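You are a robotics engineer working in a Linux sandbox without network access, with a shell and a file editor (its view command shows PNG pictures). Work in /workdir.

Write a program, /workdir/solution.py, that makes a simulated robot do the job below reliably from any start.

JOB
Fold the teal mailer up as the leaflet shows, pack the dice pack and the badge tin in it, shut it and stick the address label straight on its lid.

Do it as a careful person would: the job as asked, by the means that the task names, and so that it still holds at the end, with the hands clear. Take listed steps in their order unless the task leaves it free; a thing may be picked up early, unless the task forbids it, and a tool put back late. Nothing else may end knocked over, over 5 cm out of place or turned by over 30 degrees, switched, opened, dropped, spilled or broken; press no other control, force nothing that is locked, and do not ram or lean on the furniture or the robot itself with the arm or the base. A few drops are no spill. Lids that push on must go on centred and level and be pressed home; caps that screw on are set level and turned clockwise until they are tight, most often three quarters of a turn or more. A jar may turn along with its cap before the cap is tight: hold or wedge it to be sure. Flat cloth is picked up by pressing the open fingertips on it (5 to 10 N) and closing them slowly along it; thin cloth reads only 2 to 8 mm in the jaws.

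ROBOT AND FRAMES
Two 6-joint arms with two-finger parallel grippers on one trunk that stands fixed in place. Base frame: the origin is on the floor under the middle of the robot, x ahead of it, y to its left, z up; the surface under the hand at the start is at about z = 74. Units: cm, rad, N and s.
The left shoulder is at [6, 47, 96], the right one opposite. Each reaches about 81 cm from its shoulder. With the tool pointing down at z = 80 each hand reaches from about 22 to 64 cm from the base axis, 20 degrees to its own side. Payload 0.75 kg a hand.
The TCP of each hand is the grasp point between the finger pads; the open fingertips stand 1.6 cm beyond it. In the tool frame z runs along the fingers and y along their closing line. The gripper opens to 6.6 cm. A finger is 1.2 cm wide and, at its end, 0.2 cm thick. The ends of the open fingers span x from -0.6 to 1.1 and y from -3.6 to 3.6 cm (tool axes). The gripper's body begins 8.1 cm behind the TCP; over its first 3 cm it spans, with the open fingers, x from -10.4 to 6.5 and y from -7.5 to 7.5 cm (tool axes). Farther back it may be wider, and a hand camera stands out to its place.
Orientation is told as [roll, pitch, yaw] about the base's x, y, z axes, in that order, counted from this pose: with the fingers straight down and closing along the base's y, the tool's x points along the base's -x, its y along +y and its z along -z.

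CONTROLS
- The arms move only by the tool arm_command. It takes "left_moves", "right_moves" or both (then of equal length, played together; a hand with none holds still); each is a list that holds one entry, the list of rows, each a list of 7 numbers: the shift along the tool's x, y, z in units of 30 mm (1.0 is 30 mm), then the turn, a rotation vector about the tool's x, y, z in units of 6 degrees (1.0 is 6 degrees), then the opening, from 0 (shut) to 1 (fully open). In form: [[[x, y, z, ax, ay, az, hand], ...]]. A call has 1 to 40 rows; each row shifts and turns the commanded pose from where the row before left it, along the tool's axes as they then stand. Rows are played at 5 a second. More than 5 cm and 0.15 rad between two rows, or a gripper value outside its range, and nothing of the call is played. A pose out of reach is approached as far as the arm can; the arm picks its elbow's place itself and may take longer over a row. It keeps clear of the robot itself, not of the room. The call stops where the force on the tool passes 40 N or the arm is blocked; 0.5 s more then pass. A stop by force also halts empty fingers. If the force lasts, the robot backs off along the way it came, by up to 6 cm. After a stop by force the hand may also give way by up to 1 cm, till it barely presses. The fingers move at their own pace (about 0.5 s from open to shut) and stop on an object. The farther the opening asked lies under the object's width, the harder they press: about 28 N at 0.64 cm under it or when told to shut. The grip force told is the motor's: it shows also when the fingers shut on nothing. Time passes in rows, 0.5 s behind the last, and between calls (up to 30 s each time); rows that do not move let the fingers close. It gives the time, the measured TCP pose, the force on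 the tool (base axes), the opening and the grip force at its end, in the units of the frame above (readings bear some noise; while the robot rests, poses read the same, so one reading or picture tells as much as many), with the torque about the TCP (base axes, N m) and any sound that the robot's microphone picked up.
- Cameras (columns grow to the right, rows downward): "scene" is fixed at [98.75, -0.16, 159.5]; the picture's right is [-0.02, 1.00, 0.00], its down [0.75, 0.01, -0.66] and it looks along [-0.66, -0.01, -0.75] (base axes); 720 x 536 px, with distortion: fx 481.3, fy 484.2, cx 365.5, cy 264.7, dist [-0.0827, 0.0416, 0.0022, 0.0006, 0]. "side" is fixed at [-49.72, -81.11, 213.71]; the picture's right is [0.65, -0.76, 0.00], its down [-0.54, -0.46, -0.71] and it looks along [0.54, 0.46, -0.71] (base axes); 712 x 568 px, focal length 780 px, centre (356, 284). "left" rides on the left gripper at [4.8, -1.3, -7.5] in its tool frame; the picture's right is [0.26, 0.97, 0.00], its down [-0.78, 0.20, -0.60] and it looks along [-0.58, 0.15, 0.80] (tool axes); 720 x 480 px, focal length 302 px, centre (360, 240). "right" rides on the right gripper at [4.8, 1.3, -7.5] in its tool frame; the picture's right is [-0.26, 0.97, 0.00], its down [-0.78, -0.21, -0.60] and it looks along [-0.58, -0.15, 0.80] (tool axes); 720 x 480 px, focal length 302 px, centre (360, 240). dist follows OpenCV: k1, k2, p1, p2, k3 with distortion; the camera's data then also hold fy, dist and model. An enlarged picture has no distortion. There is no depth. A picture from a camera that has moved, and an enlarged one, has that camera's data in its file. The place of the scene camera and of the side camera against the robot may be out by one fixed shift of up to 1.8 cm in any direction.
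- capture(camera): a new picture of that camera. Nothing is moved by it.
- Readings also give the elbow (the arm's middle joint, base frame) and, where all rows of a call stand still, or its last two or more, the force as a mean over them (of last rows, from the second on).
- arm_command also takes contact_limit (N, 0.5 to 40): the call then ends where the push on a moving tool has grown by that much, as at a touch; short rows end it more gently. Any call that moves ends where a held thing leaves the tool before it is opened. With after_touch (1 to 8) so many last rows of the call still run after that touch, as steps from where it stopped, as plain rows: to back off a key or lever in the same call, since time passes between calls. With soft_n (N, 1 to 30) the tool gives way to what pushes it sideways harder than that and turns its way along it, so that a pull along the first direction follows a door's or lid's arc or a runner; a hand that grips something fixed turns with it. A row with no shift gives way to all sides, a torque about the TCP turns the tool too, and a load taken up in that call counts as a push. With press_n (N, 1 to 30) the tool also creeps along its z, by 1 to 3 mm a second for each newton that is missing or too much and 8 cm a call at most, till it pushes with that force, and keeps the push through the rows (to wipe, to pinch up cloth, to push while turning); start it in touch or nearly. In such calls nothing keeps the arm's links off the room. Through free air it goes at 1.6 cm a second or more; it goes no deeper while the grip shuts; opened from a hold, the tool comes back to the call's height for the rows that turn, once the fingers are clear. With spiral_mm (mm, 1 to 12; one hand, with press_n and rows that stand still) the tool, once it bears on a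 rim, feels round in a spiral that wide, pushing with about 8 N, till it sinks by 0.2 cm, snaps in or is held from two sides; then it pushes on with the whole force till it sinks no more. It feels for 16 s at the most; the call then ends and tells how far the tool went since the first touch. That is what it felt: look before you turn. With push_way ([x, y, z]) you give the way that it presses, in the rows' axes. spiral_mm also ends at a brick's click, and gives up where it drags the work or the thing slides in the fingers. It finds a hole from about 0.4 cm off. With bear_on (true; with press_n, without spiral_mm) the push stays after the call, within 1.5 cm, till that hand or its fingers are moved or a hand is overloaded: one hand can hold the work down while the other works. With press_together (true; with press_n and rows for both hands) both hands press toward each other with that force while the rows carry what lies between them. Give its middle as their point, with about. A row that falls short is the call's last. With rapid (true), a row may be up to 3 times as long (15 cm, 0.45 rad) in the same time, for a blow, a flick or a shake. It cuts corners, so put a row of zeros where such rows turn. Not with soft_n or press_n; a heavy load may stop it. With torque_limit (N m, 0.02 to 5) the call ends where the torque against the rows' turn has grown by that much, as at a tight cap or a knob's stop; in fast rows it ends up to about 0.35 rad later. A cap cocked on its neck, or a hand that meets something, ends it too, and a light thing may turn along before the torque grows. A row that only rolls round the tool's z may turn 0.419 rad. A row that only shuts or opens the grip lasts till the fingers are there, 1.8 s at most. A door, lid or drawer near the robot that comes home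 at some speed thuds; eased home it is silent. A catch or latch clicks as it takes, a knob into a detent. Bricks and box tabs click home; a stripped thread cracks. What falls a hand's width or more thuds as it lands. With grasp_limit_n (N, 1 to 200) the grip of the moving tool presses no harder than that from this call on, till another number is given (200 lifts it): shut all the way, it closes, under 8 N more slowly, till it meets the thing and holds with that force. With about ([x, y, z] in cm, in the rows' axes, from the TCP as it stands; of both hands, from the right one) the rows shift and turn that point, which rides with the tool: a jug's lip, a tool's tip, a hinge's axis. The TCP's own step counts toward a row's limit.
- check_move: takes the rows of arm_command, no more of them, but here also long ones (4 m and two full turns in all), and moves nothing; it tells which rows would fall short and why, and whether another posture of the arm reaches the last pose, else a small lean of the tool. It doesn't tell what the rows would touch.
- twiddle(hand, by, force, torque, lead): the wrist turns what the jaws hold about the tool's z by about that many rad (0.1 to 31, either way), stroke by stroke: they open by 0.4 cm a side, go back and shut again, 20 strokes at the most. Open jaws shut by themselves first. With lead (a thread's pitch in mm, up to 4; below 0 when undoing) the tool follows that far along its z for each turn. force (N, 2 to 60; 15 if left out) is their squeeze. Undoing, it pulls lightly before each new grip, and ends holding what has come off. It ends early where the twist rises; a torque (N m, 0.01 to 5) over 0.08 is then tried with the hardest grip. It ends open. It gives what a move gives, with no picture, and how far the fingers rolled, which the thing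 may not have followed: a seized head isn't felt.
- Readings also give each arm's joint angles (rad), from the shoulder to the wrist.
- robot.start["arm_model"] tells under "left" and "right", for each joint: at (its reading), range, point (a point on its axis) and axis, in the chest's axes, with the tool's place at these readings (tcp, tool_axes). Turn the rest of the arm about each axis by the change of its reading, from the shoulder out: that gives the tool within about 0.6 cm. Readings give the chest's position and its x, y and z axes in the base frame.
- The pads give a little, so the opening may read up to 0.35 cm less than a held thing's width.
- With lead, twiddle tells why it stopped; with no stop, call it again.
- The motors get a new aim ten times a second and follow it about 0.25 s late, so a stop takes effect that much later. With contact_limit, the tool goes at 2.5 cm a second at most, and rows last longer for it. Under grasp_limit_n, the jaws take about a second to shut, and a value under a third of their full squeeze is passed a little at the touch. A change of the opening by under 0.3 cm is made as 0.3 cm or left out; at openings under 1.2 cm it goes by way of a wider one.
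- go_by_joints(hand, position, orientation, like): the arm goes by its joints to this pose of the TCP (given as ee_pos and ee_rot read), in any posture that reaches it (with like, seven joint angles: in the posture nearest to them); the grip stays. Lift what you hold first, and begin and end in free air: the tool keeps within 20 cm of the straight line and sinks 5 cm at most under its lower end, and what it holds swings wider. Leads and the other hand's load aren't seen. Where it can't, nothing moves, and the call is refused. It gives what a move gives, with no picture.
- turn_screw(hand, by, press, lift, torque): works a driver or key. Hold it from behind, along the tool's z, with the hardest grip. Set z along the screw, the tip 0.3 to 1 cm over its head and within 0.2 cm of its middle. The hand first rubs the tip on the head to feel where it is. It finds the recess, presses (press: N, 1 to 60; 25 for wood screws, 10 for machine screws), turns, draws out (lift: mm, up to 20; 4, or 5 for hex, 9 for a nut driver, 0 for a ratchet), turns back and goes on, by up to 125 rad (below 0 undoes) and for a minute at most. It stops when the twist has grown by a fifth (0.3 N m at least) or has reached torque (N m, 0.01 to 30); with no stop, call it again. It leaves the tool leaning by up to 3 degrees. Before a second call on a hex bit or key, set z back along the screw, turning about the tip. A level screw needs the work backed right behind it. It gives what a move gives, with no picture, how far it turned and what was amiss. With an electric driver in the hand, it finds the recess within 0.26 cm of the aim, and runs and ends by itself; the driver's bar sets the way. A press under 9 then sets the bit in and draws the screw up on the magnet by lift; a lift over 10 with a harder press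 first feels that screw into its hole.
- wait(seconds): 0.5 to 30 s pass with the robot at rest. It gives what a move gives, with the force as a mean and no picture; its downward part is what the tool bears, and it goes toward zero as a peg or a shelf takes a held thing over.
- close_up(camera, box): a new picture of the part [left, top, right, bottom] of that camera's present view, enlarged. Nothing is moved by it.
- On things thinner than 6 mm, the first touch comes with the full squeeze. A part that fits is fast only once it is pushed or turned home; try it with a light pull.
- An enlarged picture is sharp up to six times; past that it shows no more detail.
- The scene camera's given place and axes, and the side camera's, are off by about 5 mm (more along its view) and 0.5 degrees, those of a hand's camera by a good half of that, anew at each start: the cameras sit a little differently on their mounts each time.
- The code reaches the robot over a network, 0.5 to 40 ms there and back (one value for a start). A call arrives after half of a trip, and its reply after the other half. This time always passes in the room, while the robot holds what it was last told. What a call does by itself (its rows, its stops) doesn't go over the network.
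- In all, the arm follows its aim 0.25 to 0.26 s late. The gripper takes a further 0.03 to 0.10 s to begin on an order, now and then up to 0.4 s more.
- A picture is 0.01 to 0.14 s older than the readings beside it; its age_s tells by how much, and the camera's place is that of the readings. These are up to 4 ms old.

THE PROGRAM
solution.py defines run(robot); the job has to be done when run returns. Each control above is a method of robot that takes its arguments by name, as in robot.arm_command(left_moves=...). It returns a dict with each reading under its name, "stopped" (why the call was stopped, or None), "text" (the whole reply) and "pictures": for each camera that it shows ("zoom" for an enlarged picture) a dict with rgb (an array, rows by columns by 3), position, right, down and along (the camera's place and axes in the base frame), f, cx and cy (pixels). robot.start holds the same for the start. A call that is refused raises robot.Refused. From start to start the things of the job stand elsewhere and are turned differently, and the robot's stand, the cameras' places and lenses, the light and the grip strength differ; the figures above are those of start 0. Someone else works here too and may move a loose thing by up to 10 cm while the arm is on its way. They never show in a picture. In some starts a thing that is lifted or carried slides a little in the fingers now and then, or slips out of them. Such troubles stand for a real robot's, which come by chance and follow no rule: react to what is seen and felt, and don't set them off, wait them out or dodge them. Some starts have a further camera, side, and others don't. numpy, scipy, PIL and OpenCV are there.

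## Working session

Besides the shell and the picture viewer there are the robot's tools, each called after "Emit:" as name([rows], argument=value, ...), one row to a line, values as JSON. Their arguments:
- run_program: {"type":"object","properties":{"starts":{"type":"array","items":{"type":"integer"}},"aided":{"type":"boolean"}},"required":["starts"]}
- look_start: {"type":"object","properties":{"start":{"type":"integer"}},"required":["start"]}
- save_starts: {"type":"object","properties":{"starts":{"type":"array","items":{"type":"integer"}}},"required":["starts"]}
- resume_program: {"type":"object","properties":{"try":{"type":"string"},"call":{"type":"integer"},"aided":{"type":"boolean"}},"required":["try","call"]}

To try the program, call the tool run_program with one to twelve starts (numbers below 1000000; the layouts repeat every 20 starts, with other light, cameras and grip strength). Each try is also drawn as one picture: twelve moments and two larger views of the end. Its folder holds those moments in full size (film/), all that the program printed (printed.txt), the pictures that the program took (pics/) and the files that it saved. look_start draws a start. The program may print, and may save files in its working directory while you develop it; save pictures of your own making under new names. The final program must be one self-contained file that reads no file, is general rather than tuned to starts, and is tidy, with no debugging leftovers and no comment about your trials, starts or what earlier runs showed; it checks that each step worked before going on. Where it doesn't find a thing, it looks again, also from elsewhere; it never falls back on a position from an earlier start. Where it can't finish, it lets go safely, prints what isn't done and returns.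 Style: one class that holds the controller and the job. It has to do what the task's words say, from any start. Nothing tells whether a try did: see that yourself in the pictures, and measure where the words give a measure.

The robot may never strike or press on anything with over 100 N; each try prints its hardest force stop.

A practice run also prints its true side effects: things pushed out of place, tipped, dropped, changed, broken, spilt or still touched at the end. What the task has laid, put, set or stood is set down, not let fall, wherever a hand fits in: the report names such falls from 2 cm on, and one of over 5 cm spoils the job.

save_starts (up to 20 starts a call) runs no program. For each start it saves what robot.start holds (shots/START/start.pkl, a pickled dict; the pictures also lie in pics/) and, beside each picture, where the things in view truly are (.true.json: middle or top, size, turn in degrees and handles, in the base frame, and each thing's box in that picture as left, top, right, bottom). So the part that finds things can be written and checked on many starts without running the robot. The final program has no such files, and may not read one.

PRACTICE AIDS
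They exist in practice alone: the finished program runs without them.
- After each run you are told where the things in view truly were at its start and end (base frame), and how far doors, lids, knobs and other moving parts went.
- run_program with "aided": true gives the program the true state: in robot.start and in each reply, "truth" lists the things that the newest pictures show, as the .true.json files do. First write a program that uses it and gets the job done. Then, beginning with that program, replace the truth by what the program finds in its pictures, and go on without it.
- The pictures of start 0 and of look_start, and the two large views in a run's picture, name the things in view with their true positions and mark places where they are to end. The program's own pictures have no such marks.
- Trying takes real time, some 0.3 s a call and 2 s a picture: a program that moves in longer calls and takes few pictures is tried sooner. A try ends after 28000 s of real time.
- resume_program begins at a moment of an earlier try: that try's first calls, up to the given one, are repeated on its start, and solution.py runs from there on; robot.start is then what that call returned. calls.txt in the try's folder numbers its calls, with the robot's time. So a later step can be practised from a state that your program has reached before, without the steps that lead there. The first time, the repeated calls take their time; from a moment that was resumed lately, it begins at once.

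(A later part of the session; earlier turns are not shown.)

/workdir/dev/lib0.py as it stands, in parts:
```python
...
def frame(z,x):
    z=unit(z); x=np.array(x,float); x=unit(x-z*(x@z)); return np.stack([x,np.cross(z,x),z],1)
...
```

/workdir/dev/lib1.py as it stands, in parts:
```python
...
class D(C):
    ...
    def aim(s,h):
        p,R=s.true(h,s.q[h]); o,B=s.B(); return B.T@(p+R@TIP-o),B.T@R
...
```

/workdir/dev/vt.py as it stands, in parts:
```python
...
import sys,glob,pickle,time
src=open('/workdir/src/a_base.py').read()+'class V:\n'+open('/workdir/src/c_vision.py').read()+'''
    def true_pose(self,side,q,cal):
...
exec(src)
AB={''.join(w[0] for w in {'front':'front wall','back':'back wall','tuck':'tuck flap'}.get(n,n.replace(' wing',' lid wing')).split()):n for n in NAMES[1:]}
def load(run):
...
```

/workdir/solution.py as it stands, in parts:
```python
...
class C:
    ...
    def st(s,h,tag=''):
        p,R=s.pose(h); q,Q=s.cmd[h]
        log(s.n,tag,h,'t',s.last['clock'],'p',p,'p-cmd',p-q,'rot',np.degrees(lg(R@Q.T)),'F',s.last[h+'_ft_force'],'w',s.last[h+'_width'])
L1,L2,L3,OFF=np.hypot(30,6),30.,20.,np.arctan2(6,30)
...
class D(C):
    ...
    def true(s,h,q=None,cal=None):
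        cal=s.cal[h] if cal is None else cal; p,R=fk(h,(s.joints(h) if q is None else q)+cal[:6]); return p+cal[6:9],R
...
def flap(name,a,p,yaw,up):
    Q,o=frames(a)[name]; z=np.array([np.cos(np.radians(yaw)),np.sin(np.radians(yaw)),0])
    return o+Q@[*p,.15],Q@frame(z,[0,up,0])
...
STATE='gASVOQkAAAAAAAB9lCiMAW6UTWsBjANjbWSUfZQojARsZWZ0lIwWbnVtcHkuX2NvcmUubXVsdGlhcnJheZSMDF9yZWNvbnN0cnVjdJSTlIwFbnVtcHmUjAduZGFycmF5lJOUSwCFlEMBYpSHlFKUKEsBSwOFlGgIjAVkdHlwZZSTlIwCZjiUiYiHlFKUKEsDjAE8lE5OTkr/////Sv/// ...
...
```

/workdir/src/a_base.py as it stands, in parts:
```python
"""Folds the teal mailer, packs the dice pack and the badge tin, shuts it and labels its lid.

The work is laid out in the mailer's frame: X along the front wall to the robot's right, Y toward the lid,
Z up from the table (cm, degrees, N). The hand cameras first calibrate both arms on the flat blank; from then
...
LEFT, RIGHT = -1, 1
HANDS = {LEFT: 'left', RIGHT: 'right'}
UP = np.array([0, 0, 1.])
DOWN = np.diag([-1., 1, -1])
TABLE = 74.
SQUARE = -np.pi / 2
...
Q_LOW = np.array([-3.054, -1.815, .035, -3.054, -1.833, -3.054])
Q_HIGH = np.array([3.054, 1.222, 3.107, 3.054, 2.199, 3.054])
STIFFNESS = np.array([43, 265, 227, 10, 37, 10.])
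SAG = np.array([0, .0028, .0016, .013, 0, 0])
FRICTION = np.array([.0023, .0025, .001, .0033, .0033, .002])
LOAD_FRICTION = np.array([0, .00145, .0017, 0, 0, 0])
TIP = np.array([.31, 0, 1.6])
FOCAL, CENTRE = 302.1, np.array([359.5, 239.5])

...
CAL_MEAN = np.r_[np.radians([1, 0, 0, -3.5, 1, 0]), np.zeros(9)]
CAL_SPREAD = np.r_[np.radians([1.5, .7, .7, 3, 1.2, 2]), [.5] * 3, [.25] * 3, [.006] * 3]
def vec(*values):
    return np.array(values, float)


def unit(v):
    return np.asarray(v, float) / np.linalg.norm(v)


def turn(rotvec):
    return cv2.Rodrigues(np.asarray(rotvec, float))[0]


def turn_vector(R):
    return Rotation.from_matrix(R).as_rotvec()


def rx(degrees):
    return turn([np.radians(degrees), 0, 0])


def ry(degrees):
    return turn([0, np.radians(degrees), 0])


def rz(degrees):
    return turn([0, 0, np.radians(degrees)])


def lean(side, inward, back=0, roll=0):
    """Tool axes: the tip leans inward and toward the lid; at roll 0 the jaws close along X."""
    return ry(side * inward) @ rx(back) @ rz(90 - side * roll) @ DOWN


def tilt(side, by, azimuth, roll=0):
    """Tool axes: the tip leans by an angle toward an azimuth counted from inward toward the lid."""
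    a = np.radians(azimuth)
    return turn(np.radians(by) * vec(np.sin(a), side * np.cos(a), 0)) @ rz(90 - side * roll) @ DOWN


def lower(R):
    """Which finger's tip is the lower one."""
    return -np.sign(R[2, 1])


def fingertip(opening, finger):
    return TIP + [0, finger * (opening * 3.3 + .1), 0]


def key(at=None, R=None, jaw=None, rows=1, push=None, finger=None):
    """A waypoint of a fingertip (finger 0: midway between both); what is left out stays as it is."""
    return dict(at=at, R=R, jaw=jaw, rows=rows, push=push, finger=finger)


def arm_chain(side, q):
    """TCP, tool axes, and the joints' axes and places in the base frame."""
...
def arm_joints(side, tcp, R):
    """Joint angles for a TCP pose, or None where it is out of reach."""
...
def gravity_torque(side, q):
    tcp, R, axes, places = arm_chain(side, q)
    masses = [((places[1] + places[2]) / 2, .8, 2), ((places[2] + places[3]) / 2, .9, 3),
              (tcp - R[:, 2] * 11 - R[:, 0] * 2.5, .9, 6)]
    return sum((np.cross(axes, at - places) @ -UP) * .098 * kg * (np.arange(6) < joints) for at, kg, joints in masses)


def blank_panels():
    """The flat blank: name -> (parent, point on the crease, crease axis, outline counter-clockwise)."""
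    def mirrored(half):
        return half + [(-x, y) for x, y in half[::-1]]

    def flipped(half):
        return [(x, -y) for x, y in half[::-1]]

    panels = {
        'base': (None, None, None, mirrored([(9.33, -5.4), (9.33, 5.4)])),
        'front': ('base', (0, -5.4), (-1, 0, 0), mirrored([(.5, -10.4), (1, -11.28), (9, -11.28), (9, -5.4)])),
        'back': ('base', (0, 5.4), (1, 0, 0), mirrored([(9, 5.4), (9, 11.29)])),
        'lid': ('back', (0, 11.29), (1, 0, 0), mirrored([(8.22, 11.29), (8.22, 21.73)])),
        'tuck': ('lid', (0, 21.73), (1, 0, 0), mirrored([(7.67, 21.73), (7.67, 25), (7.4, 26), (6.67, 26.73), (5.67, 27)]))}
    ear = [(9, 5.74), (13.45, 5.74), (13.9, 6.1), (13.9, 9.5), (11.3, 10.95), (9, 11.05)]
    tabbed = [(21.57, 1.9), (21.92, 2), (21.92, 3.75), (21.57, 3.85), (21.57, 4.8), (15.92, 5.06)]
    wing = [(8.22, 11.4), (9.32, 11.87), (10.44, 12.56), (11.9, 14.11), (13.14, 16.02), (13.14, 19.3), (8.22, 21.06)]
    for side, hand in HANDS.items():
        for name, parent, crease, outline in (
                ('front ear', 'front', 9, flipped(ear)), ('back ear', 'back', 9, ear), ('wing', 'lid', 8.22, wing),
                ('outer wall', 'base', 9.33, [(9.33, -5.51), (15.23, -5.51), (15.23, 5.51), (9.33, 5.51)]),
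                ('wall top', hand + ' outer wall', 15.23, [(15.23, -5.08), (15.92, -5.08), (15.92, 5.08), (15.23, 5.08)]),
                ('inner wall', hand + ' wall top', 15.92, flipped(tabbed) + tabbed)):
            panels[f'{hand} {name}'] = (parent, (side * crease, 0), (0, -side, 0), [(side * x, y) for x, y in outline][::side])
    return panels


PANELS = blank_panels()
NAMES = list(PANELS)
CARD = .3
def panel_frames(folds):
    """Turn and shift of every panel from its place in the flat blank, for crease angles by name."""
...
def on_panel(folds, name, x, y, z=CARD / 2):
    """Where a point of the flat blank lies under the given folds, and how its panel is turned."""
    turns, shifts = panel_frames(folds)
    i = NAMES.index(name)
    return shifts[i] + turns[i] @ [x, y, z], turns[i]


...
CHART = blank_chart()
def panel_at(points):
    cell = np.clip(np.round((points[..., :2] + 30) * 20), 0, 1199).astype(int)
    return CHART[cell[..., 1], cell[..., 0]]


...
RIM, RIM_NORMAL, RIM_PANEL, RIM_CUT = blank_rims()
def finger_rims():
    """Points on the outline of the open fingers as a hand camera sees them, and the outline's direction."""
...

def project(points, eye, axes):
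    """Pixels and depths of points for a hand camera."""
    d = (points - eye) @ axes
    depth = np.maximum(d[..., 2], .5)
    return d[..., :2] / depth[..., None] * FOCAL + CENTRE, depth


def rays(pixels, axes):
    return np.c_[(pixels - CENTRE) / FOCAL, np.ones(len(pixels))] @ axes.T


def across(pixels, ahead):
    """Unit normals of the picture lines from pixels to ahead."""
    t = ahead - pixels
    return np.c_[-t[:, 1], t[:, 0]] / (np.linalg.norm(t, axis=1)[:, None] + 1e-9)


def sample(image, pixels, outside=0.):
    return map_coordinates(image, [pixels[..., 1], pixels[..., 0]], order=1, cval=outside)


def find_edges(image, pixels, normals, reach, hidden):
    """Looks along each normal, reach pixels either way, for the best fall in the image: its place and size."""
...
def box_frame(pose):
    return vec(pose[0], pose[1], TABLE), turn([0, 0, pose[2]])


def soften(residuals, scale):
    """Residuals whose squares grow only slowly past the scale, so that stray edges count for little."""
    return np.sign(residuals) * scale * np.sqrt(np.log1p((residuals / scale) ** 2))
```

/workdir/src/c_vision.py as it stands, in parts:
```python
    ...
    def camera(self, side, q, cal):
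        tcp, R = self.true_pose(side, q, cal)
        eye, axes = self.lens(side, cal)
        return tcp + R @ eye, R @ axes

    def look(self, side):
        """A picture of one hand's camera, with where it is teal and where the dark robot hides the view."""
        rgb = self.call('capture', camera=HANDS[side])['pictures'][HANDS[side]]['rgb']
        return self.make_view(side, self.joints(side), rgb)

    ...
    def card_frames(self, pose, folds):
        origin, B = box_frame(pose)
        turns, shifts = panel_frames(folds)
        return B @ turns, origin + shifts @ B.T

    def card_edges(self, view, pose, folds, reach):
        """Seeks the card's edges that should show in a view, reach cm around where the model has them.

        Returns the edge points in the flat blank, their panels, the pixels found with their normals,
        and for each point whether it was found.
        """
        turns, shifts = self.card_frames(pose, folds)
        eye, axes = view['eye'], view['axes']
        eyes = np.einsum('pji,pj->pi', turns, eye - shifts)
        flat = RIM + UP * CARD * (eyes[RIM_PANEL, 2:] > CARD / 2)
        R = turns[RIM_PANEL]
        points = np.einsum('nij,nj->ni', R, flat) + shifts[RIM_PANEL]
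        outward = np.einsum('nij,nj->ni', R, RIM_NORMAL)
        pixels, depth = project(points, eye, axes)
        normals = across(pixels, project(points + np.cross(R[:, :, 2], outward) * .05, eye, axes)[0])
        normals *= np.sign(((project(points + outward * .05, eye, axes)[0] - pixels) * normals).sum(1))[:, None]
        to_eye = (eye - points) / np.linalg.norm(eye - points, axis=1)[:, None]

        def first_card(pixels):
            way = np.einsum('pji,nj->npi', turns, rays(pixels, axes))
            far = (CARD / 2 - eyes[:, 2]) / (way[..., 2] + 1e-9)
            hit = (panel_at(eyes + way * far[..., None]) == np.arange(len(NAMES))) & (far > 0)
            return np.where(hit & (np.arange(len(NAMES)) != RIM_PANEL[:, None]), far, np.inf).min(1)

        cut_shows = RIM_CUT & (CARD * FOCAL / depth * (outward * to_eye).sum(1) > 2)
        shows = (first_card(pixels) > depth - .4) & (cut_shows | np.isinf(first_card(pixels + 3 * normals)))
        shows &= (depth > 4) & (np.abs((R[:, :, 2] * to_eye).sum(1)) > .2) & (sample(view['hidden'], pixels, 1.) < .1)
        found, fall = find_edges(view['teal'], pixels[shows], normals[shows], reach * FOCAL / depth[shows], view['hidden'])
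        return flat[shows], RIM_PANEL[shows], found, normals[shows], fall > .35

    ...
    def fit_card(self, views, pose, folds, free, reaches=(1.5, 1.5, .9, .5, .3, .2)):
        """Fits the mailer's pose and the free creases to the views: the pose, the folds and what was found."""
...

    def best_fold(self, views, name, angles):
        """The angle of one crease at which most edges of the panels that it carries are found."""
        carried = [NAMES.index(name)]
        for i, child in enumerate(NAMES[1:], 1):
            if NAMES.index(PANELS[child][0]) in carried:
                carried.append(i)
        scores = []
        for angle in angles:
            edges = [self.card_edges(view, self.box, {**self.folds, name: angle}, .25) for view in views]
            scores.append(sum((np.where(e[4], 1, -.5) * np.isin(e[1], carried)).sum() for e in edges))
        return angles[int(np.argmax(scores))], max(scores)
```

View /workdir/v/a.png

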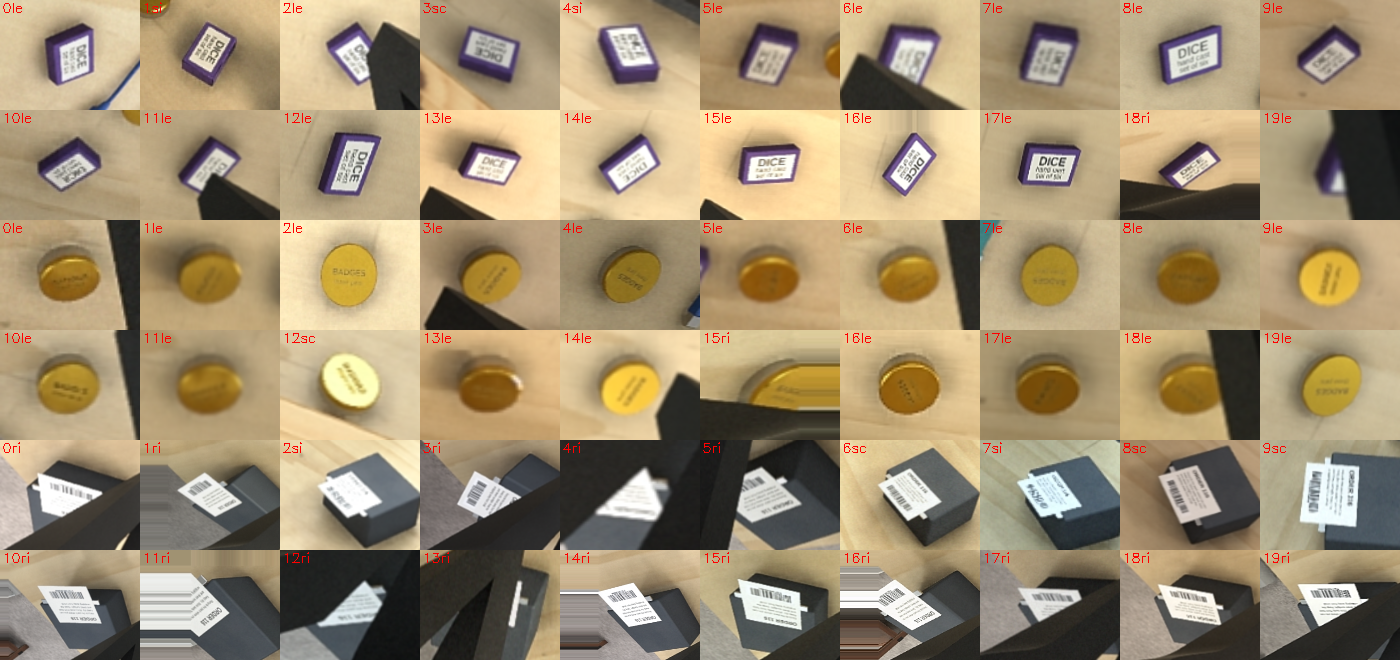

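```bash
cd /workdir; cat > src/b_motion.py <<'E'


class MailerPacker:
    """The controller of both arms and the job."""

    def __init__(self, robot):
        self.robot, self.reading = robot, robot.start
        self.box = vec(30, 0, SQUARE)
        self.folds = dict.fromkeys(NAMES[1:], 0.)
        self.places, self.sightings, self.clicked = {}, [], False
        self.cal = {side: CAL_MEAN.copy() for side in HANDS}
        self.sense = {side: np.zeros(6) for side in HANDS}
        self.finger = dict.fromkeys(HANDS, 0)
        self.sent, self.aim, self.push, self.jaw = {}, {}, {}, {}
        for side in HANDS:
            self.take_over(side)

    # Moving

    def call(self, name, **arguments):
        try:
            reply = getattr(self.robot, name)(**arguments)
        except self.robot.Refused as refusal:
            raise RuntimeError(f'{name} was refused: {refusal}') from None
        if 'left_ee_pos' in reply:
            self.reading = reply
        self.clicked |= 'click' in reply['text']
        return reply

    def wait(self, seconds):
        self.call('wait', seconds=seconds)

    def width(self, side):
        return self.reading[HANDS[side] + '_width']

    def joints(self, side):
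        return np.delete(self.reading[HANDS[side] + '_joint angles'], 2)

    def take_over(self, side):
        """Carries on from where the arm now is."""
        R = Rotation.from_euler('xyz', self.reading[HANDS[side] + '_ee_rot']).as_matrix() @ DOWN
        self.sent[side] = vec(*self.reading[HANDS[side] + '_ee_pos']), R
        self.aim[side], self.push[side] = self.joints(side), np.zeros(3)
        self.jaw[side] = float(np.clip(self.width(side) / SPAN, 0, 1))

    def true_pose(self, side, q, cal):
        tcp, R = arm_chain(side, q + cal[:6])[:2]
        return tcp + cal[6:9], R

    def tool(self, side, q):
        """TCP and tool axes in the mailer's frame."""
        tcp, R = self.true_pose(side, q, self.cal[side])
        origin, B = box_frame(self.box)
        return B.T @ (tcp - origin), B.T @ R

    def tip(self, side):
        """Where the leading fingertip has got to."""
        tcp, R = self.tool(side, self.joints(side))
        return tcp + R @ fingertip(self.width(side) / SPAN, self.finger[side])

    def goal(self, side):
        """Where the leading fingertip was sent, and the tool's axes there."""
        tcp, R = self.tool(side, self.aim[side])
        return tcp + R @ fingertip(self.jaw[side], self.finger[side]), R

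    def solve(self, side, tcp, R):
        origin, B = box_frame(self.box)
        q = arm_joints(side, origin + B @ tcp - self.cal[side][6:9], B @ R)
        if q is not None:
            q = q - self.cal[side][:6]
        if q is None or ((q < Q_LOW + .02) | (q > Q_HIGH - .02)).any():
            raise RuntimeError(f'the {HANDS[side]} hand cannot reach {np.round(tcp, 1)}')
        return q

    def trace(self, side, keys, pace):
        """Straight steps through the waypoints: joints, opening, push and the finger that pushes."""
        tcp, R = self.tool(side, self.aim[side])
        jaw, push, finger, steps = self.jaw[side], self.push[side], self.finger[side], []
        for waypoint in keys:
            finger = waypoint.get('finger', finger)
            at = tcp + R @ fingertip(jaw, finger)
            shift = waypoint.get('at', at) - at
            spin = turn_vector(R.T @ waypoint.get('R', R))
            opens, grows = waypoint.get('jaw', jaw) - jaw, waypoint.get('push', push) - push
            count = int(np.ceil(max(np.linalg.norm(shift) / pace, np.linalg.norm(spin) / .1,
                                    np.linalg.norm(grows * [1, 1, .4]) / 2.5, waypoint['rows'])))
            for _ in range(count):
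                at, R, jaw, push = at + shift / count, R @ turn(spin / count), jaw + opens / count, push + grows / count
                tcp = at - R @ fingertip(jaw, finger)
                steps.append((self.solve(side, tcp, R), jaw, push.round(6), finger))
        return steps

    def lead(self, side, steps):
        """The poses to command, so that sag, friction and the push leave the soft joints on their steps."""
        poses = []
        for q, jaw, push, finger in steps:
            self.sense[side] = np.clip(self.sense[side] + (q - self.aim[side]) / .002, -1, 1)
            self.aim[side], self.jaw[side], self.push[side], self.finger[side] = q, jaw, push, finger
            tcp, R, axes, places = arm_chain(side, q + self.cal[side][:6])
            load = np.cross(axes, tcp + R @ fingertip(jaw, finger) - places) @ box_frame(self.box)[1] @ push / 100
            weight = gravity_torque(side, q)
            friction = (FRICTION + LOAD_FRICTION * np.abs(weight)) * self.sense[side]
            poses.append((*arm_chain(side, q - SAG * weight + friction + load / STIFFNESS)[:2], jaw))
        return poses

    def play(self, steps):
        """Plays the steps of one hand or both; raises where the arms did not follow."""
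        poses = {side: self.lead(side, path) for side, path in steps.items()}
        rows = {side: [] for side in poses}
        for i in range(max(map(len, poses.values()))):
            legs = {side: (*self.sent[side], *path[min(i, len(path) - 1)]) for side, path in poses.items()}
            count = int(np.ceil(max(max(np.linalg.norm(to - at) / 4.8, np.linalg.norm(turn_vector(R.T @ Q)) / .14, 1)
                                    for at, R, to, Q, _ in legs.values())))
            for side, (at, R, to, Q, jaw) in legs.items():
                spin = turn_vector(R.T @ Q) / count
                rows[side] += [np.r_[(to - at) @ R @ turn(spin * j) / count / 3, np.degrees(spin) / 6,
                                     np.clip(jaw, 0, 1)].tolist() for j in range(count)]
                self.sent[side] = to, Q
        for first in range(0, max(map(len, rows.values())), 40):
            reply = self.call('arm_command', **{HANDS[side] + '_moves': [rows[side][first:first + 40]] for side in rows})
            if reply['stopped'] or 'out of reach' in reply['text']:
                raise RuntimeError(f"the arm stopped: {reply['stopped'] or 'out of reach'}")
        if any(np.abs(self.joints(side) - self.aim[side]).max() > .8 for side in rows):
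            raise RuntimeError('an arm took another posture')

    def move(self, keys, pace=2.5):
        self.play({side: self.trace(side, waypoints, pace) for side, waypoints in keys.items()})

    def go(self, side, *keys, pace=2.5):
        self.move({side: keys}, pace)

    def swing(self, goals):
        """Takes the hands through free air, joint by joint, to one waypoint each."""
        steps = {}
        for side, goal in goals.items():
            jaw, finger = goal.get('jaw', self.jaw[side]), goal.get('finger', 0)
            q = self.solve(side, goal['at'] - goal['R'] @ fingertip(jaw, finger), goal['R'])
            count = int(np.abs(q - self.aim[side]).max() / .07) + 1
            steps[side] = [(q, jaw, np.zeros(3), finger) for q in np.linspace(self.aim[side], q, count + 1)[1:]]
        self.play(steps)

    def squared(self):
        """Turns directions meant for a mailer that lies square to the robot into the mailer's frame."""
        return turn([0, 0, SQUARE - self.box[2]])

    def in_box(self, place):
        """Middle and axes, in the mailer's frame, of a place (x, y, turn) on the table."""
        origin, B = box_frame(self.box)
        at, R = box_frame(place)
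        return B.T @ (at - origin), B.T @ R

    def holds(self, side):
        return self.push[side].any()

    def stand_by(self, *sides):
        """Brings the hands to the place from which they look at the mailer."""
        Q = self.squared()
        self.swing({side: key(Q @ vec(side * 15, -7, 16), Q @ lean(side, 40, 3), 1) for side in sides})

    def leave(self, side, *keys):
        """Takes a hand's push off and leads it away through the waypoints."""
        self.go(side, key(push=0, rows=2), *keys)
        self.stand_by(side)

    def park(self):
        for side, hand in HANDS.items():
            tcp = vec(32, -26 * side, 101)
            like = np.insert(arm_joints(side, tcp, DOWN), 2, 0)
            self.call('go_by_joints', hand=hand, position=tcp.tolist(), orientation=[0, 0, 0], like=like.tolist())
            self.take_over(side)
            self.sent[side] = tcp, DOWN

    def withdraw(self):
        """After trouble: opens both hands, draws them back along their fingers and parks them."""
        for side, hand in HANDS.items():
            self.take_over(side)
            at, R = self.sent[side]
            jaw = min(1, self.jaw[side] + .2)
            clear = np.clip(TABLE + 26 - (at - R[:, 2] * 6)[2], 0, 12)
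            rows = [[0, 0, 0, 0, 0, 0, jaw]] * 4 + [[0, 0, -.4, 0, 0, 0, jaw]] * 5
            rows += [[*map(float, R[2] * clear / 15), 0, 0, 0, jaw]] * 5
            self.call('arm_command', **{hand + '_moves': [rows]})
        self.park()

E
python3 - <<'E'
s=open('/workdir/src/a_base.py').read()
s=s.replace('''    return dict(at=at, R=R, jaw=jaw, rows=rows, push=push, finger=finger)
''','''    given = dict(at=at, R=R, jaw=jaw, rows=rows, push=push, finger=finger)
    return {name: np.array(value, float) if name == 'at' else value for name, value in given.items() if value is not None}
''')
s=s.replace("TIP = np.array([.31, 0, 1.6])\n","TIP, SPAN = np.array([.31, 0, 1.6]), 6.6\n").replace("opening * 3.3 + .1","opening * SPAN / 2 + .1")
s+='''

def prism(outline, low, high):
    return np.array([(x, y, z) for x, y in outline for z in (low, high)], float)


def oblong(length, width):
    return [(x * length / 2, y * width / 2) for x in (-1, 1) for y in (-1, 1)]


DICE, TIN, LABEL = 'dice pack', 'badge tin', 'address label'
FEEDER_TOP, LID_TOP = 7.5, 6.1
SHAPES = {DICE: prism(oblong(5.4, 3.7), 0, 1.8),
          TIN: prism([(2.35 * np.cos(a), 2.35 * np.sin(a)) for a in np.arange(20) * np.pi / 10], .7, 1.7),
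          LABEL: prism(oblong(8, 7), 0, 0)}


def colour_masks(image, name):
    """Where a picture has a thing's colour, from loose to strict."""
    red, green, blue = image.transpose(2, 0, 1)
    if name == DICE:
        return [(np.minimum(red, blue) - green) / (image.max(2) + 25) > level for level in (.04, .09)]
    if name == TIN:
        return [(np.minimum(red, 1.25 * green) - blue) / (red + 25) > level for level in (.45, .52, .6)]
    return [blue > level for level in (90, 120, 150, 180, 205, 230)]
'''
open('/workdir/src/a_base.py','w').write(s)

s=open('/workdir/src/c_vision.py').read()
s=s.replace('''        def first_card(pixels):
            way = np.einsum('pji,nj->npi', turns, rays(pixels, axes))
            far = (CARD / 2 - eyes[:, 2]) / (way[..., 2] + 1e-9)
            hit = (panel_at(eyes + way * far[..., None]) == np.arange(len(NAMES))) & (far > 0)
            return np.where(hit & (np.arange(len(NAMES)) != RIM_PANEL[:, None]), far, np.inf).min(1)

        cut_shows = RIM_CUT & (CARD * FOCAL / depth * (outward * to_eye).sum(1) > 2)
        shows = (first_card(pixels) > depth - .4) & (cut_shows | np.isinf(first_card(pixels + 3 * normals)))
''','''        def other_card(pixels):
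            depths = self.card_depths(view, pixels, turns, shifts)
            return np.where(np.arange(len(NAMES)) != RIM_PANEL[:, None], depths, np.inf).min(1)

        cut_shows = RIM_CUT & (CARD * FOCAL / depth * (outward * to_eye).sum(1) > 2)
        beyond = np.where(RIM_CUT, 3, .45 * FOCAL / depth)[:, None]
        shows = (other_card(pixels) > depth - .4) & (cut_shows | np.isinf(other_card(pixels + beyond * normals)))
        shows &= RIM_CUT | np.isinf(self.card_depths(view, pixels + beyond * normals, turns, shifts).min(1))
''').replace("(points - eye, axis=1)","(points - eye, axis=1)")
s=s.replace('''    def card_edges(self''','''    def card_depths(self, view, pixels, turns, shifts):
        """For each pixel and panel, how far off the panel lies there; endless where it is missed."""
        eyes = np.einsum('pji,pj->pi', turns, view['eye'] - shifts)
        ways = (rays(pixels, view['axes']) @ turns).transpose(1, 0, 2)
        far = (CARD / 2 - eyes[:, 2]) / (ways[..., 2] + 1e-9)
        return np.where((panel_at(eyes + ways * far[..., None]) == np.arange(len(NAMES))) & (far > 0), far, np.inf)

    def card_edges(self''')
s=s[:s.index('    def best_fold')]+'''    def outline_error(self, views, pose, folds):
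        """The share of the teal in the views on which they and the model disagree."""
        frames, wrong, teal = self.card_frames(pose, folds), 0, 1
        for view in views:
            pixels = GRID[sample(view['hidden'], GRID) < .1]
            seen = sample(view['teal'], pixels) > .5
            wrong += (np.isfinite(self.card_depths(view, pixels, *frames).min(1)) != seen).sum()
            teal += seen.sum()
        return wrong / teal

    def search_card(self, views):
        """The mailer's rough pose, wherever it may lie."""
        def error(pose):
            return self.outline_error(views, pose, self.folds)

        starts = [self.box + [x, y, a] for x in (-7, 0, 7) for y in (-8, 0, 8) for a in (-.5, 0, .5)]
        ends = []
        for pose in sorted(starts, key=error)[:3]:
            for step in (3, 3, 3, 2, 2, 1, 1, .5, .5):
                for axis in np.diag([1, 1, .05]) * step:
                    pose = min((pose, pose - axis, pose + axis), key=error)
            ends.append(pose)
        return min(ends, key=error)

    def best_fold(self, views, name, angles):
        """The angle of one crease at which most edges of the panels that it carries are found."""
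        carried = [NAMES.index(name)]
        for i, child in enumerate(NAMES[1:], 1):
            if NAMES.index(PANELS[child][0]) in carried:
                carried.append(i)

        def score(angle):
            folds = {**self.folds, name: angle}
            edges = [self.card_edges(view, self.box, folds, .25) for view in views]
            found = sum((np.where(e[4], 1, -.5) * np.isin(e[1], carried)).sum() for e in edges)
            return found - 300 * self.outline_error(views, self.box, folds)

        return float(max(angles, key=score))

    def survey(self, scan=None):
        """Looks with both hands and updates the mailer's pose and its creases.

        The creases in scan are sought over their whole range (from, to), the others near where they were.
        """
        views = [self.look(side) for side in HANDS]
        scan = scan or {}
        free = [name for name, angle in self.folds.items() if name in scan or abs(angle) > 5]
        for lost in (False, True):
            if lost:
                self.box = self.search_card(views)
            self.box = self.fit_card(views, self.box, self.folds, [], (1.5, 1.5, .8, .4))[0]
            for name, (low, high) in scan.items():
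                self.folds[name] = self.best_fold(views, name, np.arange(low, high + 1, 4))
            self.box, self.folds, found = self.fit_card(views, self.box, self.folds, free, (.8, .5, .3, .2))
            if found.sum() > 40 and found.mean() > .6 and self.outline_error(views, self.box, self.folds) < .12:
                return
        raise RuntimeError('the mailer does not look as expected')

    def free_edges(self, view, pose):
        """The flat blank's edges in a view whose camera is not well known yet."""
        view = dict(view)
        frames = self.card_frames(pose, self.folds)
        for reach in (2.5, 2.5, 1.8, 1.2, .7, .45, .3, .2):
            edges = self.card_edges(view, pose, self.folds, reach)

            def residuals(x):
                misfit = self.misfit(edges, frames, view['eye'] + x[:3], turn(x[3:]) @ view['axes'])
                return np.r_[soften(misfit, reach / 5) * 16, x[:3] * .3, x[3:] * 3]

            x = least_squares(residuals, np.zeros(6), x_scale=[1] * 3 + [.05] * 3, max_nfev=8).x
            view['eye'], view['axes'] = view['eye'] + x[:3], turn(x[3:]) @ view['axes']
        return self.card_edges(view, pose, self.folds, .2)

    def finger_edges(self, view, reach):
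        """The outline of the open fingers, which ties the camera to the fingertips."""
        lens = self.lens(view['side'], self.cal[view['side']])
        pixels = project(FINGER_RIM, *lens)[0]
        normals = across(pixels, project(FINGER_RIM + FINGER_WAY * .01, *lens)[0])
        found, fall = find_edges(view['image'].max(2), pixels, normals, np.full(len(pixels), reach), 0 * view['hidden'])
        return found, normals * (fall > 20)[:, None]

    def fit_arms(self, sightings):
        """Fits both arms' calibration and the blank's pose in each set of views; tells how well they agree."""
        spread = np.r_[CAL_SPREAD, CAL_SPREAD, [5, 5, .2] * len(sightings)]
        poses = np.concatenate([pose for pose, _ in sightings])
        x, mean = np.r_[self.cal[LEFT], self.cal[RIGHT], poses], np.r_[CAL_MEAN, CAL_MEAN, poses]
        for reach in (16, 8, 3):
            fingers = [[self.finger_edges(view, reach) for view in views] for _, views in sightings]

            def residuals(x):
                cal, misfits = {LEFT: x[:15], RIGHT: x[15:30]}, []
                for (_, views), outlines, pose in zip(sightings, fingers, x[30:].reshape(-1, 3)):
                    frames = self.card_frames(pose, self.folds)
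                    for view, (found, normals) in zip(views, outlines):
                        side = view['side']
                        misfits.append(self.misfit(view['edges'], frames, *self.camera(side, view['q'], cal[side])) * 15)
                        misfits.append(((project(FINGER_RIM, *self.lens(side, cal[side]))[0] - found) * normals).sum(1))
                return np.r_[soften(np.concatenate(misfits), reach / 3) * .3, (x - mean) / spread]

            fit = least_squares(residuals, x, x_scale=spread, max_nfev=15)
            x = fit.x
            self.cal, self.box = {LEFT: x[:15], RIGHT: x[15:30]}, x[-3:]
        return (np.abs(fit.fun) < .3).mean()

    def calibrate(self, outlooks):
        """Looks at the flat blank from several sides and calibrates the arms on it."""
        views = []
        middle, axes = self.in_box((self.box[0], self.box[1] / 2, SQUARE))
        for (x, y, z), by, azimuth, roll in outlooks:
            self.swing({side: key(middle + axes @ vec(side * x, y, z), axes @ tilt(side, by, azimuth, roll), 1)
                        for side in HANDS})
            views += [self.look(side) for side in HANDS]
        pose = self.search_card(views[:6])
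        for view in views:
            view['edges'] = self.free_edges(view, pose)
        before, sightings = self.cal, self.sightings + [(pose, views)]
        if sum(view['edges'][4].sum() for view in views) < 300 or self.fit_arms(sightings) < .7:
            self.cal, self.box = before, pose
            raise RuntimeError('the pictures of the flat mailer do not agree')
        self.sightings = sightings
        self.stand_by(*HANDS)

    def find_thing(self, view, name, floor):
        """Fits a thing's outline to the blobs of its colour: how much of it is met, and its place."""
        eye, axes, shape = view['eye'], view['axes'], SHAPES[name] + UP * floor
        best, height = (0, None), TABLE + shape[:, 2].max()
        extent = cv2.contourArea(cv2.convexHull(shape[:, :2].astype(np.float32)))
        for mask in colour_masks(view['image'], name):
            mask = cv2.morphologyEx(mask.astype(np.uint8), cv2.MORPH_CLOSE, np.ones((3, 3)))
            for contour in cv2.findContours(mask, cv2.RETR_EXTERNAL, cv2.CHAIN_APPROX_NONE)[0]:
                pixels = contour[::max(1, len(contour) // 120), 0].astype(float)
                ways = rays(pixels, axes)
                if len(pixels) < 40 or ways[:, 2].max() > -.2:
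                    continue
                flat = (eye + ways * ((height - eye[2]) / ways[:, 2:]))[:, :2].astype(np.float32)
                middle, _, angle = cv2.minAreaRect(flat)
                if not (.25 < cv2.contourArea(cv2.convexHull(flat)) / extent < 2.5 and 15 < middle[0] < 78):
                    continue

                def misfit(place):
                    origin, B = box_frame(place)
                    corners, depth = project(origin + shape @ B.T, eye, axes)
                    corners = corners[cv2.convexHull(corners.astype(np.float32), returnPoints=False)[:, 0]]
                    normals = -across(corners, np.roll(corners, -1, 0))
                    outside = (pixels @ normals.T - (corners * normals).sum(1)).max(1) + .5
                    return outside * depth.mean() / FOCAL, cv2.arcLength(corners.astype(np.float32), True)

                for quarter in (0,) if name == TIN else (0, 90):
                    start = place = vec(*middle, np.radians(angle + quarter))
                    for scale in (.4, .12):
                        place = least_squares(lambda x: np.r_[soften(misfit(x)[0], scale), (x - start) * .05],
                                              place, x_scale=[1, 1, .3], max_nfev=10).x
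                    off, around = misfit(place)
                    met = np.exp(-(off / .25) ** 2).mean() * min(1, cv2.arcLength(contour, True) / around)
                    if met > best[0]:
                        best = met, place
        return best

'''
open('/workdir/src/c_vision.py','w').write(s)
s=open('/workdir/src/a_base.py').read()
s=s.replace('''def project(points''','''FINGER_RIM, FINGER_WAY = finger_rims()
GRID = np.mgrid[8:720:16, 8:480:16].reshape(2, -1).T.astype(float)


def project(points''')
open('/workdir/src/a_base.py','w').write(s)
E
grep -n "rec.append\|def begin" dev/lib0.py | head -2; ls runs | tr '\n' ' '; ls runs/010*/pics | head -30 | tr '\n' ' '; head -20 runs/010*/log.txt | cut -c1-200 | tail -9
```

```text
27:        s.rec.append(dict(state=copy.deepcopy({k:v for k,v in s.__dict__.items() if k not in('r','rec','last','views')}),n=s.n,name=name,args=k,r=rr,cmd=dict(s.cmd),last={a:b for a,b in s.last.items() if a not in('pictures','truth')}))
002_start1 003_start1 004_start14 004_start16 005_start0 006_start14 007_start12 007_start14 008_start14 009_start14 010_start14 011_start14 012_start14 013_start14 014_start14 015_start14 016_start14 017_start14 018_start14 019_start14 020_start14 021_start14 022_start14 023_start14 024_start14 025_start14 026_start14 027_start14 028_start14 029_start14 030_start14 031_start14 032_start14 033_start14 034_start14 035_start14 036_start14 037_start14 038_start14 039_start14 040_start14 041_start14 042_start14 043_start14 044_start14 045_start14 046_start14 047_start14 048_start14 049_start14 050_start14 051_start14 052_start14 053_start14 054_start14 000_left.json 000_left.png 000_right.json 000_right.png 000_scene.json 000_scene.png 000_side.json 000_side.png 004_left.json 004_left.png 006_right.json 006_right.png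 008_left.json 008_left.png 009_right.json 009_right.png 014_left.json 014_left.png 015_right.json 015_right.png 018_left.json 018_left.png 019_right.json 019_right.png 023_left.json 023_left.png 024_right.json 024_right.png 034_left.json 034_left.png left [1.41, -0.13, 0.2, -4.45, 1.22, 0.74] [-0.01, -0.5, -0.18, -0.19, 0.15, 0.24] [0.05, -0.3, -0.4]
right [1.31, -0.29, 0.68, -4.55, 0.57, -2.56] [0.01, 0.5, -0.2, 0.03, 0.08, -0.01] [-0.07, -0.17, -0.14]
CALIBRATED 20
24  l tip [-14.75, 7.7, -0.02] err [-0.15, -0.1, 0.13] F [-0.8, -1.3, 1.3] w 0.0
24  r tip [4.79, 2.01, 0.3] err [-0.21, 0.01, 0.7] F [1.7, -0.6, 1.9] w 0.0
25  l tip [-14.01, 8.19, 0.01] err [-1.41, 0.39, 0.06] F [-2.6, -0.0, 4.8] w 0.0
26 TRUTH pushed t 60.7 [32.7, 1.9, 74.1] -103.0 0 {}
27  l tip [-13.97, 8.26, 0.17] err [-1.47, 0.46, -0.13] F [-3.3, -1.0, 6.0] w 0.0
28 TRUTH lift t 61.5 [32.8, 1.9, 74.1] -103.0 0 {'left back ear': 1.9}
```

```bash
cd /workdir; cat >> src/a_base.py <<'E'


# Places on the table for the stages of the work, and the hand poses (tip, tilt, azimuth, roll) for calibrating.
FOR_BACK, FOR_FRONT, FOR_RIGHT, FOR_REST = (33, 2), (42, 1), (40, 9), (37, 2)
FIRST_LOOKS = (((13, 4, 17), 15, 30, 0), ((12, -2, 9), 10, 0, -60), ((13, 8, 10), 10, 60, 60),
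               ((15, 4, 13), 35, 80, -10), ((12, 8, 13), 30, -50, -90))
SECOND_LOOKS = (((15, -5, 15), 40, 5, 0), ((14, 10, 8), 25, 0, 20), ((17, 14, 9), 50, -5, -30), ((12, 12, 14), 25, 10, 100))
SEARCH = {LEFT: ((42, 36), (55, 32), (30, 32), (55, 45), (36, 48), (33, 20), (54, 20)),
          RIGHT: ((46, -42), (35, -38), (56, -38), (36, -55), (52, -54))}
LABEL_SPOT = vec(1.8, -.3, LID_TOP)
LABEL_CORNER = vec(2.9, -2.6, 0)


def beside(side, x, z):
    """A point in the plane in which the side walls are worked, x out from the middle."""
    return vec(side * x, -1, z)


def inward(side, x, z):
    return vec(-side * x, 0, z)


def on_side(side, angle, r):
    """A point r from the crease along a side wall that stands at an angle."""
    return beside(side, 9.33 + r * np.cos(np.radians(angle)), CARD / 2 + r * np.sin(np.radians(angle)))


def on_wall(end, x, angle, r):
    """A point r from the crease along the front (end -1) or back wall (end 1), and the way that folds it on."""
    cosine, sine = np.cos(np.radians(angle)), np.sin(np.radians(angle))
    return vec(x, end * (5.4 + r * cosine), CARD / 2 + r * sine), vec(0, -end * sine, cosine)


def flap_grip(folds, name, x, y, yaw):
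    """Fingertip and tool axes of the left hand pinching a flap by its faces."""
    at, Q = on_panel(folds, name, x, y)
    return at, Q @ rz(yaw) @ np.array([[0, 0, 1.], [1, 0, 0], [0, 1, 0]])
E
cat > src/d_job.py <<'E'
    # Working the card

    def insist(self, step, done, scan=None, tries=4):
        """Repeats a step until it has worked, looking at the mailer after each go."""
        for _ in range(tries):
            if done():
                return
            try:
                step()
                self.survey(scan)
            except RuntimeError as trouble:
                print('Trying again:', trouble)
                self.withdraw()
                self.stand_by(*HANDS)
                self.survey(scan)
        if not done():
            raise RuntimeError('the card does not stay as it should')

    def lies_at(self, place):
        return np.linalg.norm(self.box[:2] - place) < 1.3 and abs(self.box[2] - SQUARE) < .07

    def way_to(self, place, pace):
        """Shifts and turns, in the mailer's frame, that take it square to a place."""
        shift, spin = self.in_box((*place, SQUARE))[0], SQUARE - self.box[2]
        count = int(max(2, np.linalg.norm(shift) / pace, abs(spin) / .06))
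        return [(shift * u, turn(UP * spin * u)) for u in np.arange(1, count + 1) / count]

    def drag(self, place, x, y):
        """Slides the mailer under two fingertips that press on its flat side walls."""
        self.swing({side: key((side * x, y, 8), self.squared() @ lean(side, 12), 0) for side in HANDS})
        self.move({side: [key((side * x, y, 1.5)), key((side * x, y, .35), rows=2), key(push=-5 * UP)] for side in HANDS})
        spots = {side: vec(*self.tip(side)[:2], .35) for side in HANDS}
        self.move({side: [key(shift + Q @ spots[side]) for shift, Q in self.way_to(place, .8)] for side in HANDS})
        self.box = vec(*place, SQUARE)
        for _ in range(4):
            lags = {side: (spots[side] - self.tip(side)) * [1, 1, 0] for side in HANDS}
            if max(map(np.linalg.norm, lags.values())) < .4:
                break
            self.move({side: [key(push=self.push[side] + 1.5 * lags[side], rows=2)] for side in HANDS})
        self.move({side: [key(push=-5 * UP, rows=2), key(push=0), key(spots[side] + UP * 1.2, rows=2),
                          key(spots[side] + [side * 2, -1, 8])] for side in HANDS})
        self.stand_by(*HANDS)

    def pin(self, x, y, R, force):
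        """The right hand's fingertips hold flat card down on the table."""
        self.swing({RIGHT: key((x, y, 8), R, 0)})
        self.go(RIGHT, key((x, y, 1.3)), key((x, y, .32), rows=3), key(push=-force * UP))

    def unpin(self):
        at = self.goal(RIGHT)[0]
        self.go(RIGHT, key(push=-4 * UP, rows=2), key(push=0), key(at + UP, rows=2), key(at + UP * 8))

    def pry(self, side, hinge, y, length, top, force, rows):
        """Pushes a fingertip against a flat flap's cut edge and carries the edge up by friction."""
        R, way = lean(side, 18), inward(side, 1, 0)
        edge = vec(side * (hinge + length), y, 0)
        self.swing({side: key(edge - way * 1.5 + UP * 7, R, .7, finger=lower(R))})
        self.go(side, key(edge - way + UP * .7), key(edge - way * .6, push=-2 * UP, rows=2),
                key(edge - way * .1, push=way * force - 2 * UP, rows=2), key(push=way * force - 8 * UP, rows=2))
        arc = [key(edge + way * length - (length + .1) * (way * np.cos(a) - UP * np.sin(a)),
                   push=force * (way * np.cos(a) - UP * np.sin(a))) for a in np.radians(np.linspace(0, top, rows + 1)[1:])]
        height = length * np.sin(np.radians(top))
        self.go(side, key(push=way * force - UP, rows=2), *arc, key(), key(edge - way * .5 + UP * height, push=0),
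                key(edge - way * 1.5 + UP * 5), pace=5)

    def scoop(self, edge, at, R):
        """The left hand slides a finger under a raised flap and pinches it."""
        way = unit(R[:, 2] * [1, 1, 0])
        under = vec(*edge, 0) + way * 1.5
        self.swing({LEFT: key(under - way * 3.5 + UP * 6, R, .4, finger=lower(R))})
        self.go(LEFT, key(under - way * 3.3 + UP), key(under - way * 3 + UP * .45, rows=2), key(under + UP * .45, rows=5),
                key(under + UP), key(at - UP * .2, rows=3), key(at, jaw=0, rows=5), key(rows=3, finger=0))
        if self.width(LEFT) > .08:
            return True
        self.leave(LEFT, key(jaw=.4), key(at - R[:, 2] * 6))
        return False

    def raise_back(self):
        """Takes the lid by its left wing and pulls the back wall up and over by it."""
        def wing(back, fold):
            return flap_grip({'back': back, 'left wing': fold}, 'left wing', -11.4, 18, -18)

        self.pin(4, 16, lean(RIGHT, 35), 18)
        self.pry(LEFT, 8.22, 17.6, 4.92, top=42, force=5.5, rows=4)
        pinched = self.scoop((-13.1, 18.5), *wing(0, 40))
        self.unpin()
        if not pinched:
            return self.stand_by(RIGHT)
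        self.pin(17, 0, lean(RIGHT, 22), 16)
        self.go(LEFT, *[key(*wing(back, np.interp(back, [0, 60], [40, 8]))) for back in np.linspace(0, 135, 26)[1:]])
        self.wait(5)
        self.go(LEFT, *[key(*wing(*folds)) for folds in ((125, 4), (115, 0), (105, -12), (95, -22), (85, -22), (76, -5))])
        at, R = wing(76, -5)
        self.leave(LEFT, key(jaw=.5, rows=4), key(at - R[:, 2] * 6), key(at - R[:, 2] * 8 + [0, -8, 0]))

    def squash(self, end, x, r):
        """Presses a wall slowly far past upright, so that its crease sets square."""
        way = on_wall(end, x, 151, r)[1]
        self.go(LEFT, key(on_wall(end, x, 151, r)[0], push=way * 7, rows=10))
        for force in np.minimum(7 + .7 * np.arange(1, 13), 13):
            _, y, z = self.tip(LEFT)
            angle = np.degrees(np.arctan2(z - CARD / 2, end * y - 5.4)) + 2
            if angle > 157:
                break
            self.go(LEFT, key(on_wall(end, x, max(151, angle + 3), r)[0], push=way * force, rows=5))
        self.wait(1)

    def set_back(self):
        """Reaches behind the raised lid and presses the back wall over."""
        def wall(angle, r=5, force=0, rows=1):
            at, way = on_wall(1, -4, angle, r)
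            return key(at, push=way * force, rows=rows)

        if not self.holds(RIGHT):
            self.pin(17, 0, lean(RIGHT, 22), 16)
        self.go(LEFT, key((-21, -2, 17), lean(LEFT, 40, -8), 0), key((-19, 15, 16)), key((-7, 16, 17), lean(LEFT, 28, -8)),
                key((-4, 4, 14)), wall(115, 9), wall(128, 6, 1.5), wall(135, 5, 2.5, 3), wall(142, 5, 4, 3))
        self.squash(1, -4, 5)
        self.go(LEFT, wall(140), wall(125, 7), key((-4, 5, 14)), key((-7, 14, 17)), key((-19, 14, 16), lean(LEFT, 40, -8)),
                key((-21, -2, 17)))
        self.unpin()
        self.stand_by(*HANDS)
        self.folds.update({'back': 94, 'left back ear': -38, 'right back ear': -38})

    def raise_front(self):
        """Takes the front wall by its left ear and bends it until its edge stays off the table."""
        def ear(front):
            folds = {'front': front, 'left front ear': np.interp(front, [0, 50], [40, 30])}
            return flap_grip(folds, 'left front ear', -12.3, -8.6, 6)

        self.pin(3, -3, tilt(RIGHT, 40, 0, -110), 16)
        self.pry(LEFT, 9, -8, 4.9, top=45, force=3, rows=5)
        if self.scoop((-13.9, -8.7), *ear(0)):
            self.go(LEFT, *[key(*ear(front)) for front in (*range(5, 46, 5), 40, 30)])
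            at, R = ear(30)
            self.leave(LEFT, key(jaw=.4, rows=4), key(at - R[:, 2] * 5))
        self.unpin()
        self.stand_by(RIGHT)

    def set_front(self):
        """Ploughs the front wall up from below and presses it over."""
        def wall(angle, r=5.2, force=0, rows=1):
            at, way = on_wall(-1, 5, angle, r)
            return key(at, push=way * force, rows=rows)

        first = max(8, self.folds['front'] - 15)
        start = on_wall(-1, 5, 0, 7.4)[0]
        self.pin(12, -1.5, tilt(RIGHT, 42, -5, -100), 16)
        self.swing({LEFT: key((-8, -13, 10), tilt(LEFT, 15, 60, 30), 0)})
        self.go(LEFT, key(start + UP * 7, tilt(LEFT, 34, 58, 30)), key(start + UP * .55), wall(first, 5.3),
                *[wall(a, force=np.interp(a, [15, 45], [.5, 2.2])) for a in range(15, 136, 8) if a > first], wall(142, 5.2, 4, 4))
        self.squash(-1, 5, 5.2)
        self.go(LEFT, *[wall(angle) for angle in range(143, 70, -12)], wall(60, 7), key((-8, -10, 10)))
        self.unpin()
        self.stand_by(*HANDS)
        self.folds.update({'front': 92, 'left front ear': -31, 'right front ear': -31})

    def pinch(self, side, at, R, jaw, force):
        """Comes down over a standing panel's edge, pinches it and bears down on it."""
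        self.go(side, key(at - R[:, 2] * 5.5, R, jaw, finger=0), key(at, rows=4), key(jaw=0, rows=4), key(rows=2),
                key(push=-force * UP, rows=3))
        if not .08 < self.width(side) < 1.3:
            raise RuntimeError(f'the {HANDS[side]} hand missed the card')

    def unpinch(self, side, *keys):
        at, R = self.goal(side)
        self.leave(side, key(jaw=.5, rows=3), key(at - R[:, 2] * 6), *keys)

    def steady(self, side):
        """The other hand holds the mailer for work on one side: by the front wall, or by the finished left wall."""
        if side == LEFT and not self.holds(RIGHT):
            self.swing({RIGHT: key((9, -5.4, 12), lean(RIGHT, 18, 0, 90), .55)})
            self.pinch(RIGHT, vec(6, -5.4, 3.6), lean(RIGHT, 18, 0, 90), .55, 10)
        if side == RIGHT and not self.holds(LEFT):
            self.swing({LEFT: key((-9, -5, 12), lean(LEFT, 0, 30), .45)})
            self.pinch(LEFT, vec(-9, -1, 3.8), lean(LEFT, 0, 30), .45, 10)

    def carry(self, place):
        """The left hand slides the mailer by its finished left wall."""
        self.steady(RIGHT)
        at, R = self.goal(LEFT)
        self.go(LEFT, key(push=-UP), *[key(shift + Q @ at, Q @ R) for shift, Q in self.way_to(place, 1.2)],
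                key(push=-10 * UP, rows=2))
        self.box = vec(*place, SQUARE)

    def fold_ear(self, side, end):
        """A fingertip takes one ear round, well past square."""
        name = f"{HANDS[side]} {'front' if end < 0 else 'back'} ear"
        folds = {**self.folds, 'front': 90} if side == LEFT else self.folds

        def ear(angle, off=.5, force=0):
            height = np.interp(angle, [90, 152], [1.9, 1.4])
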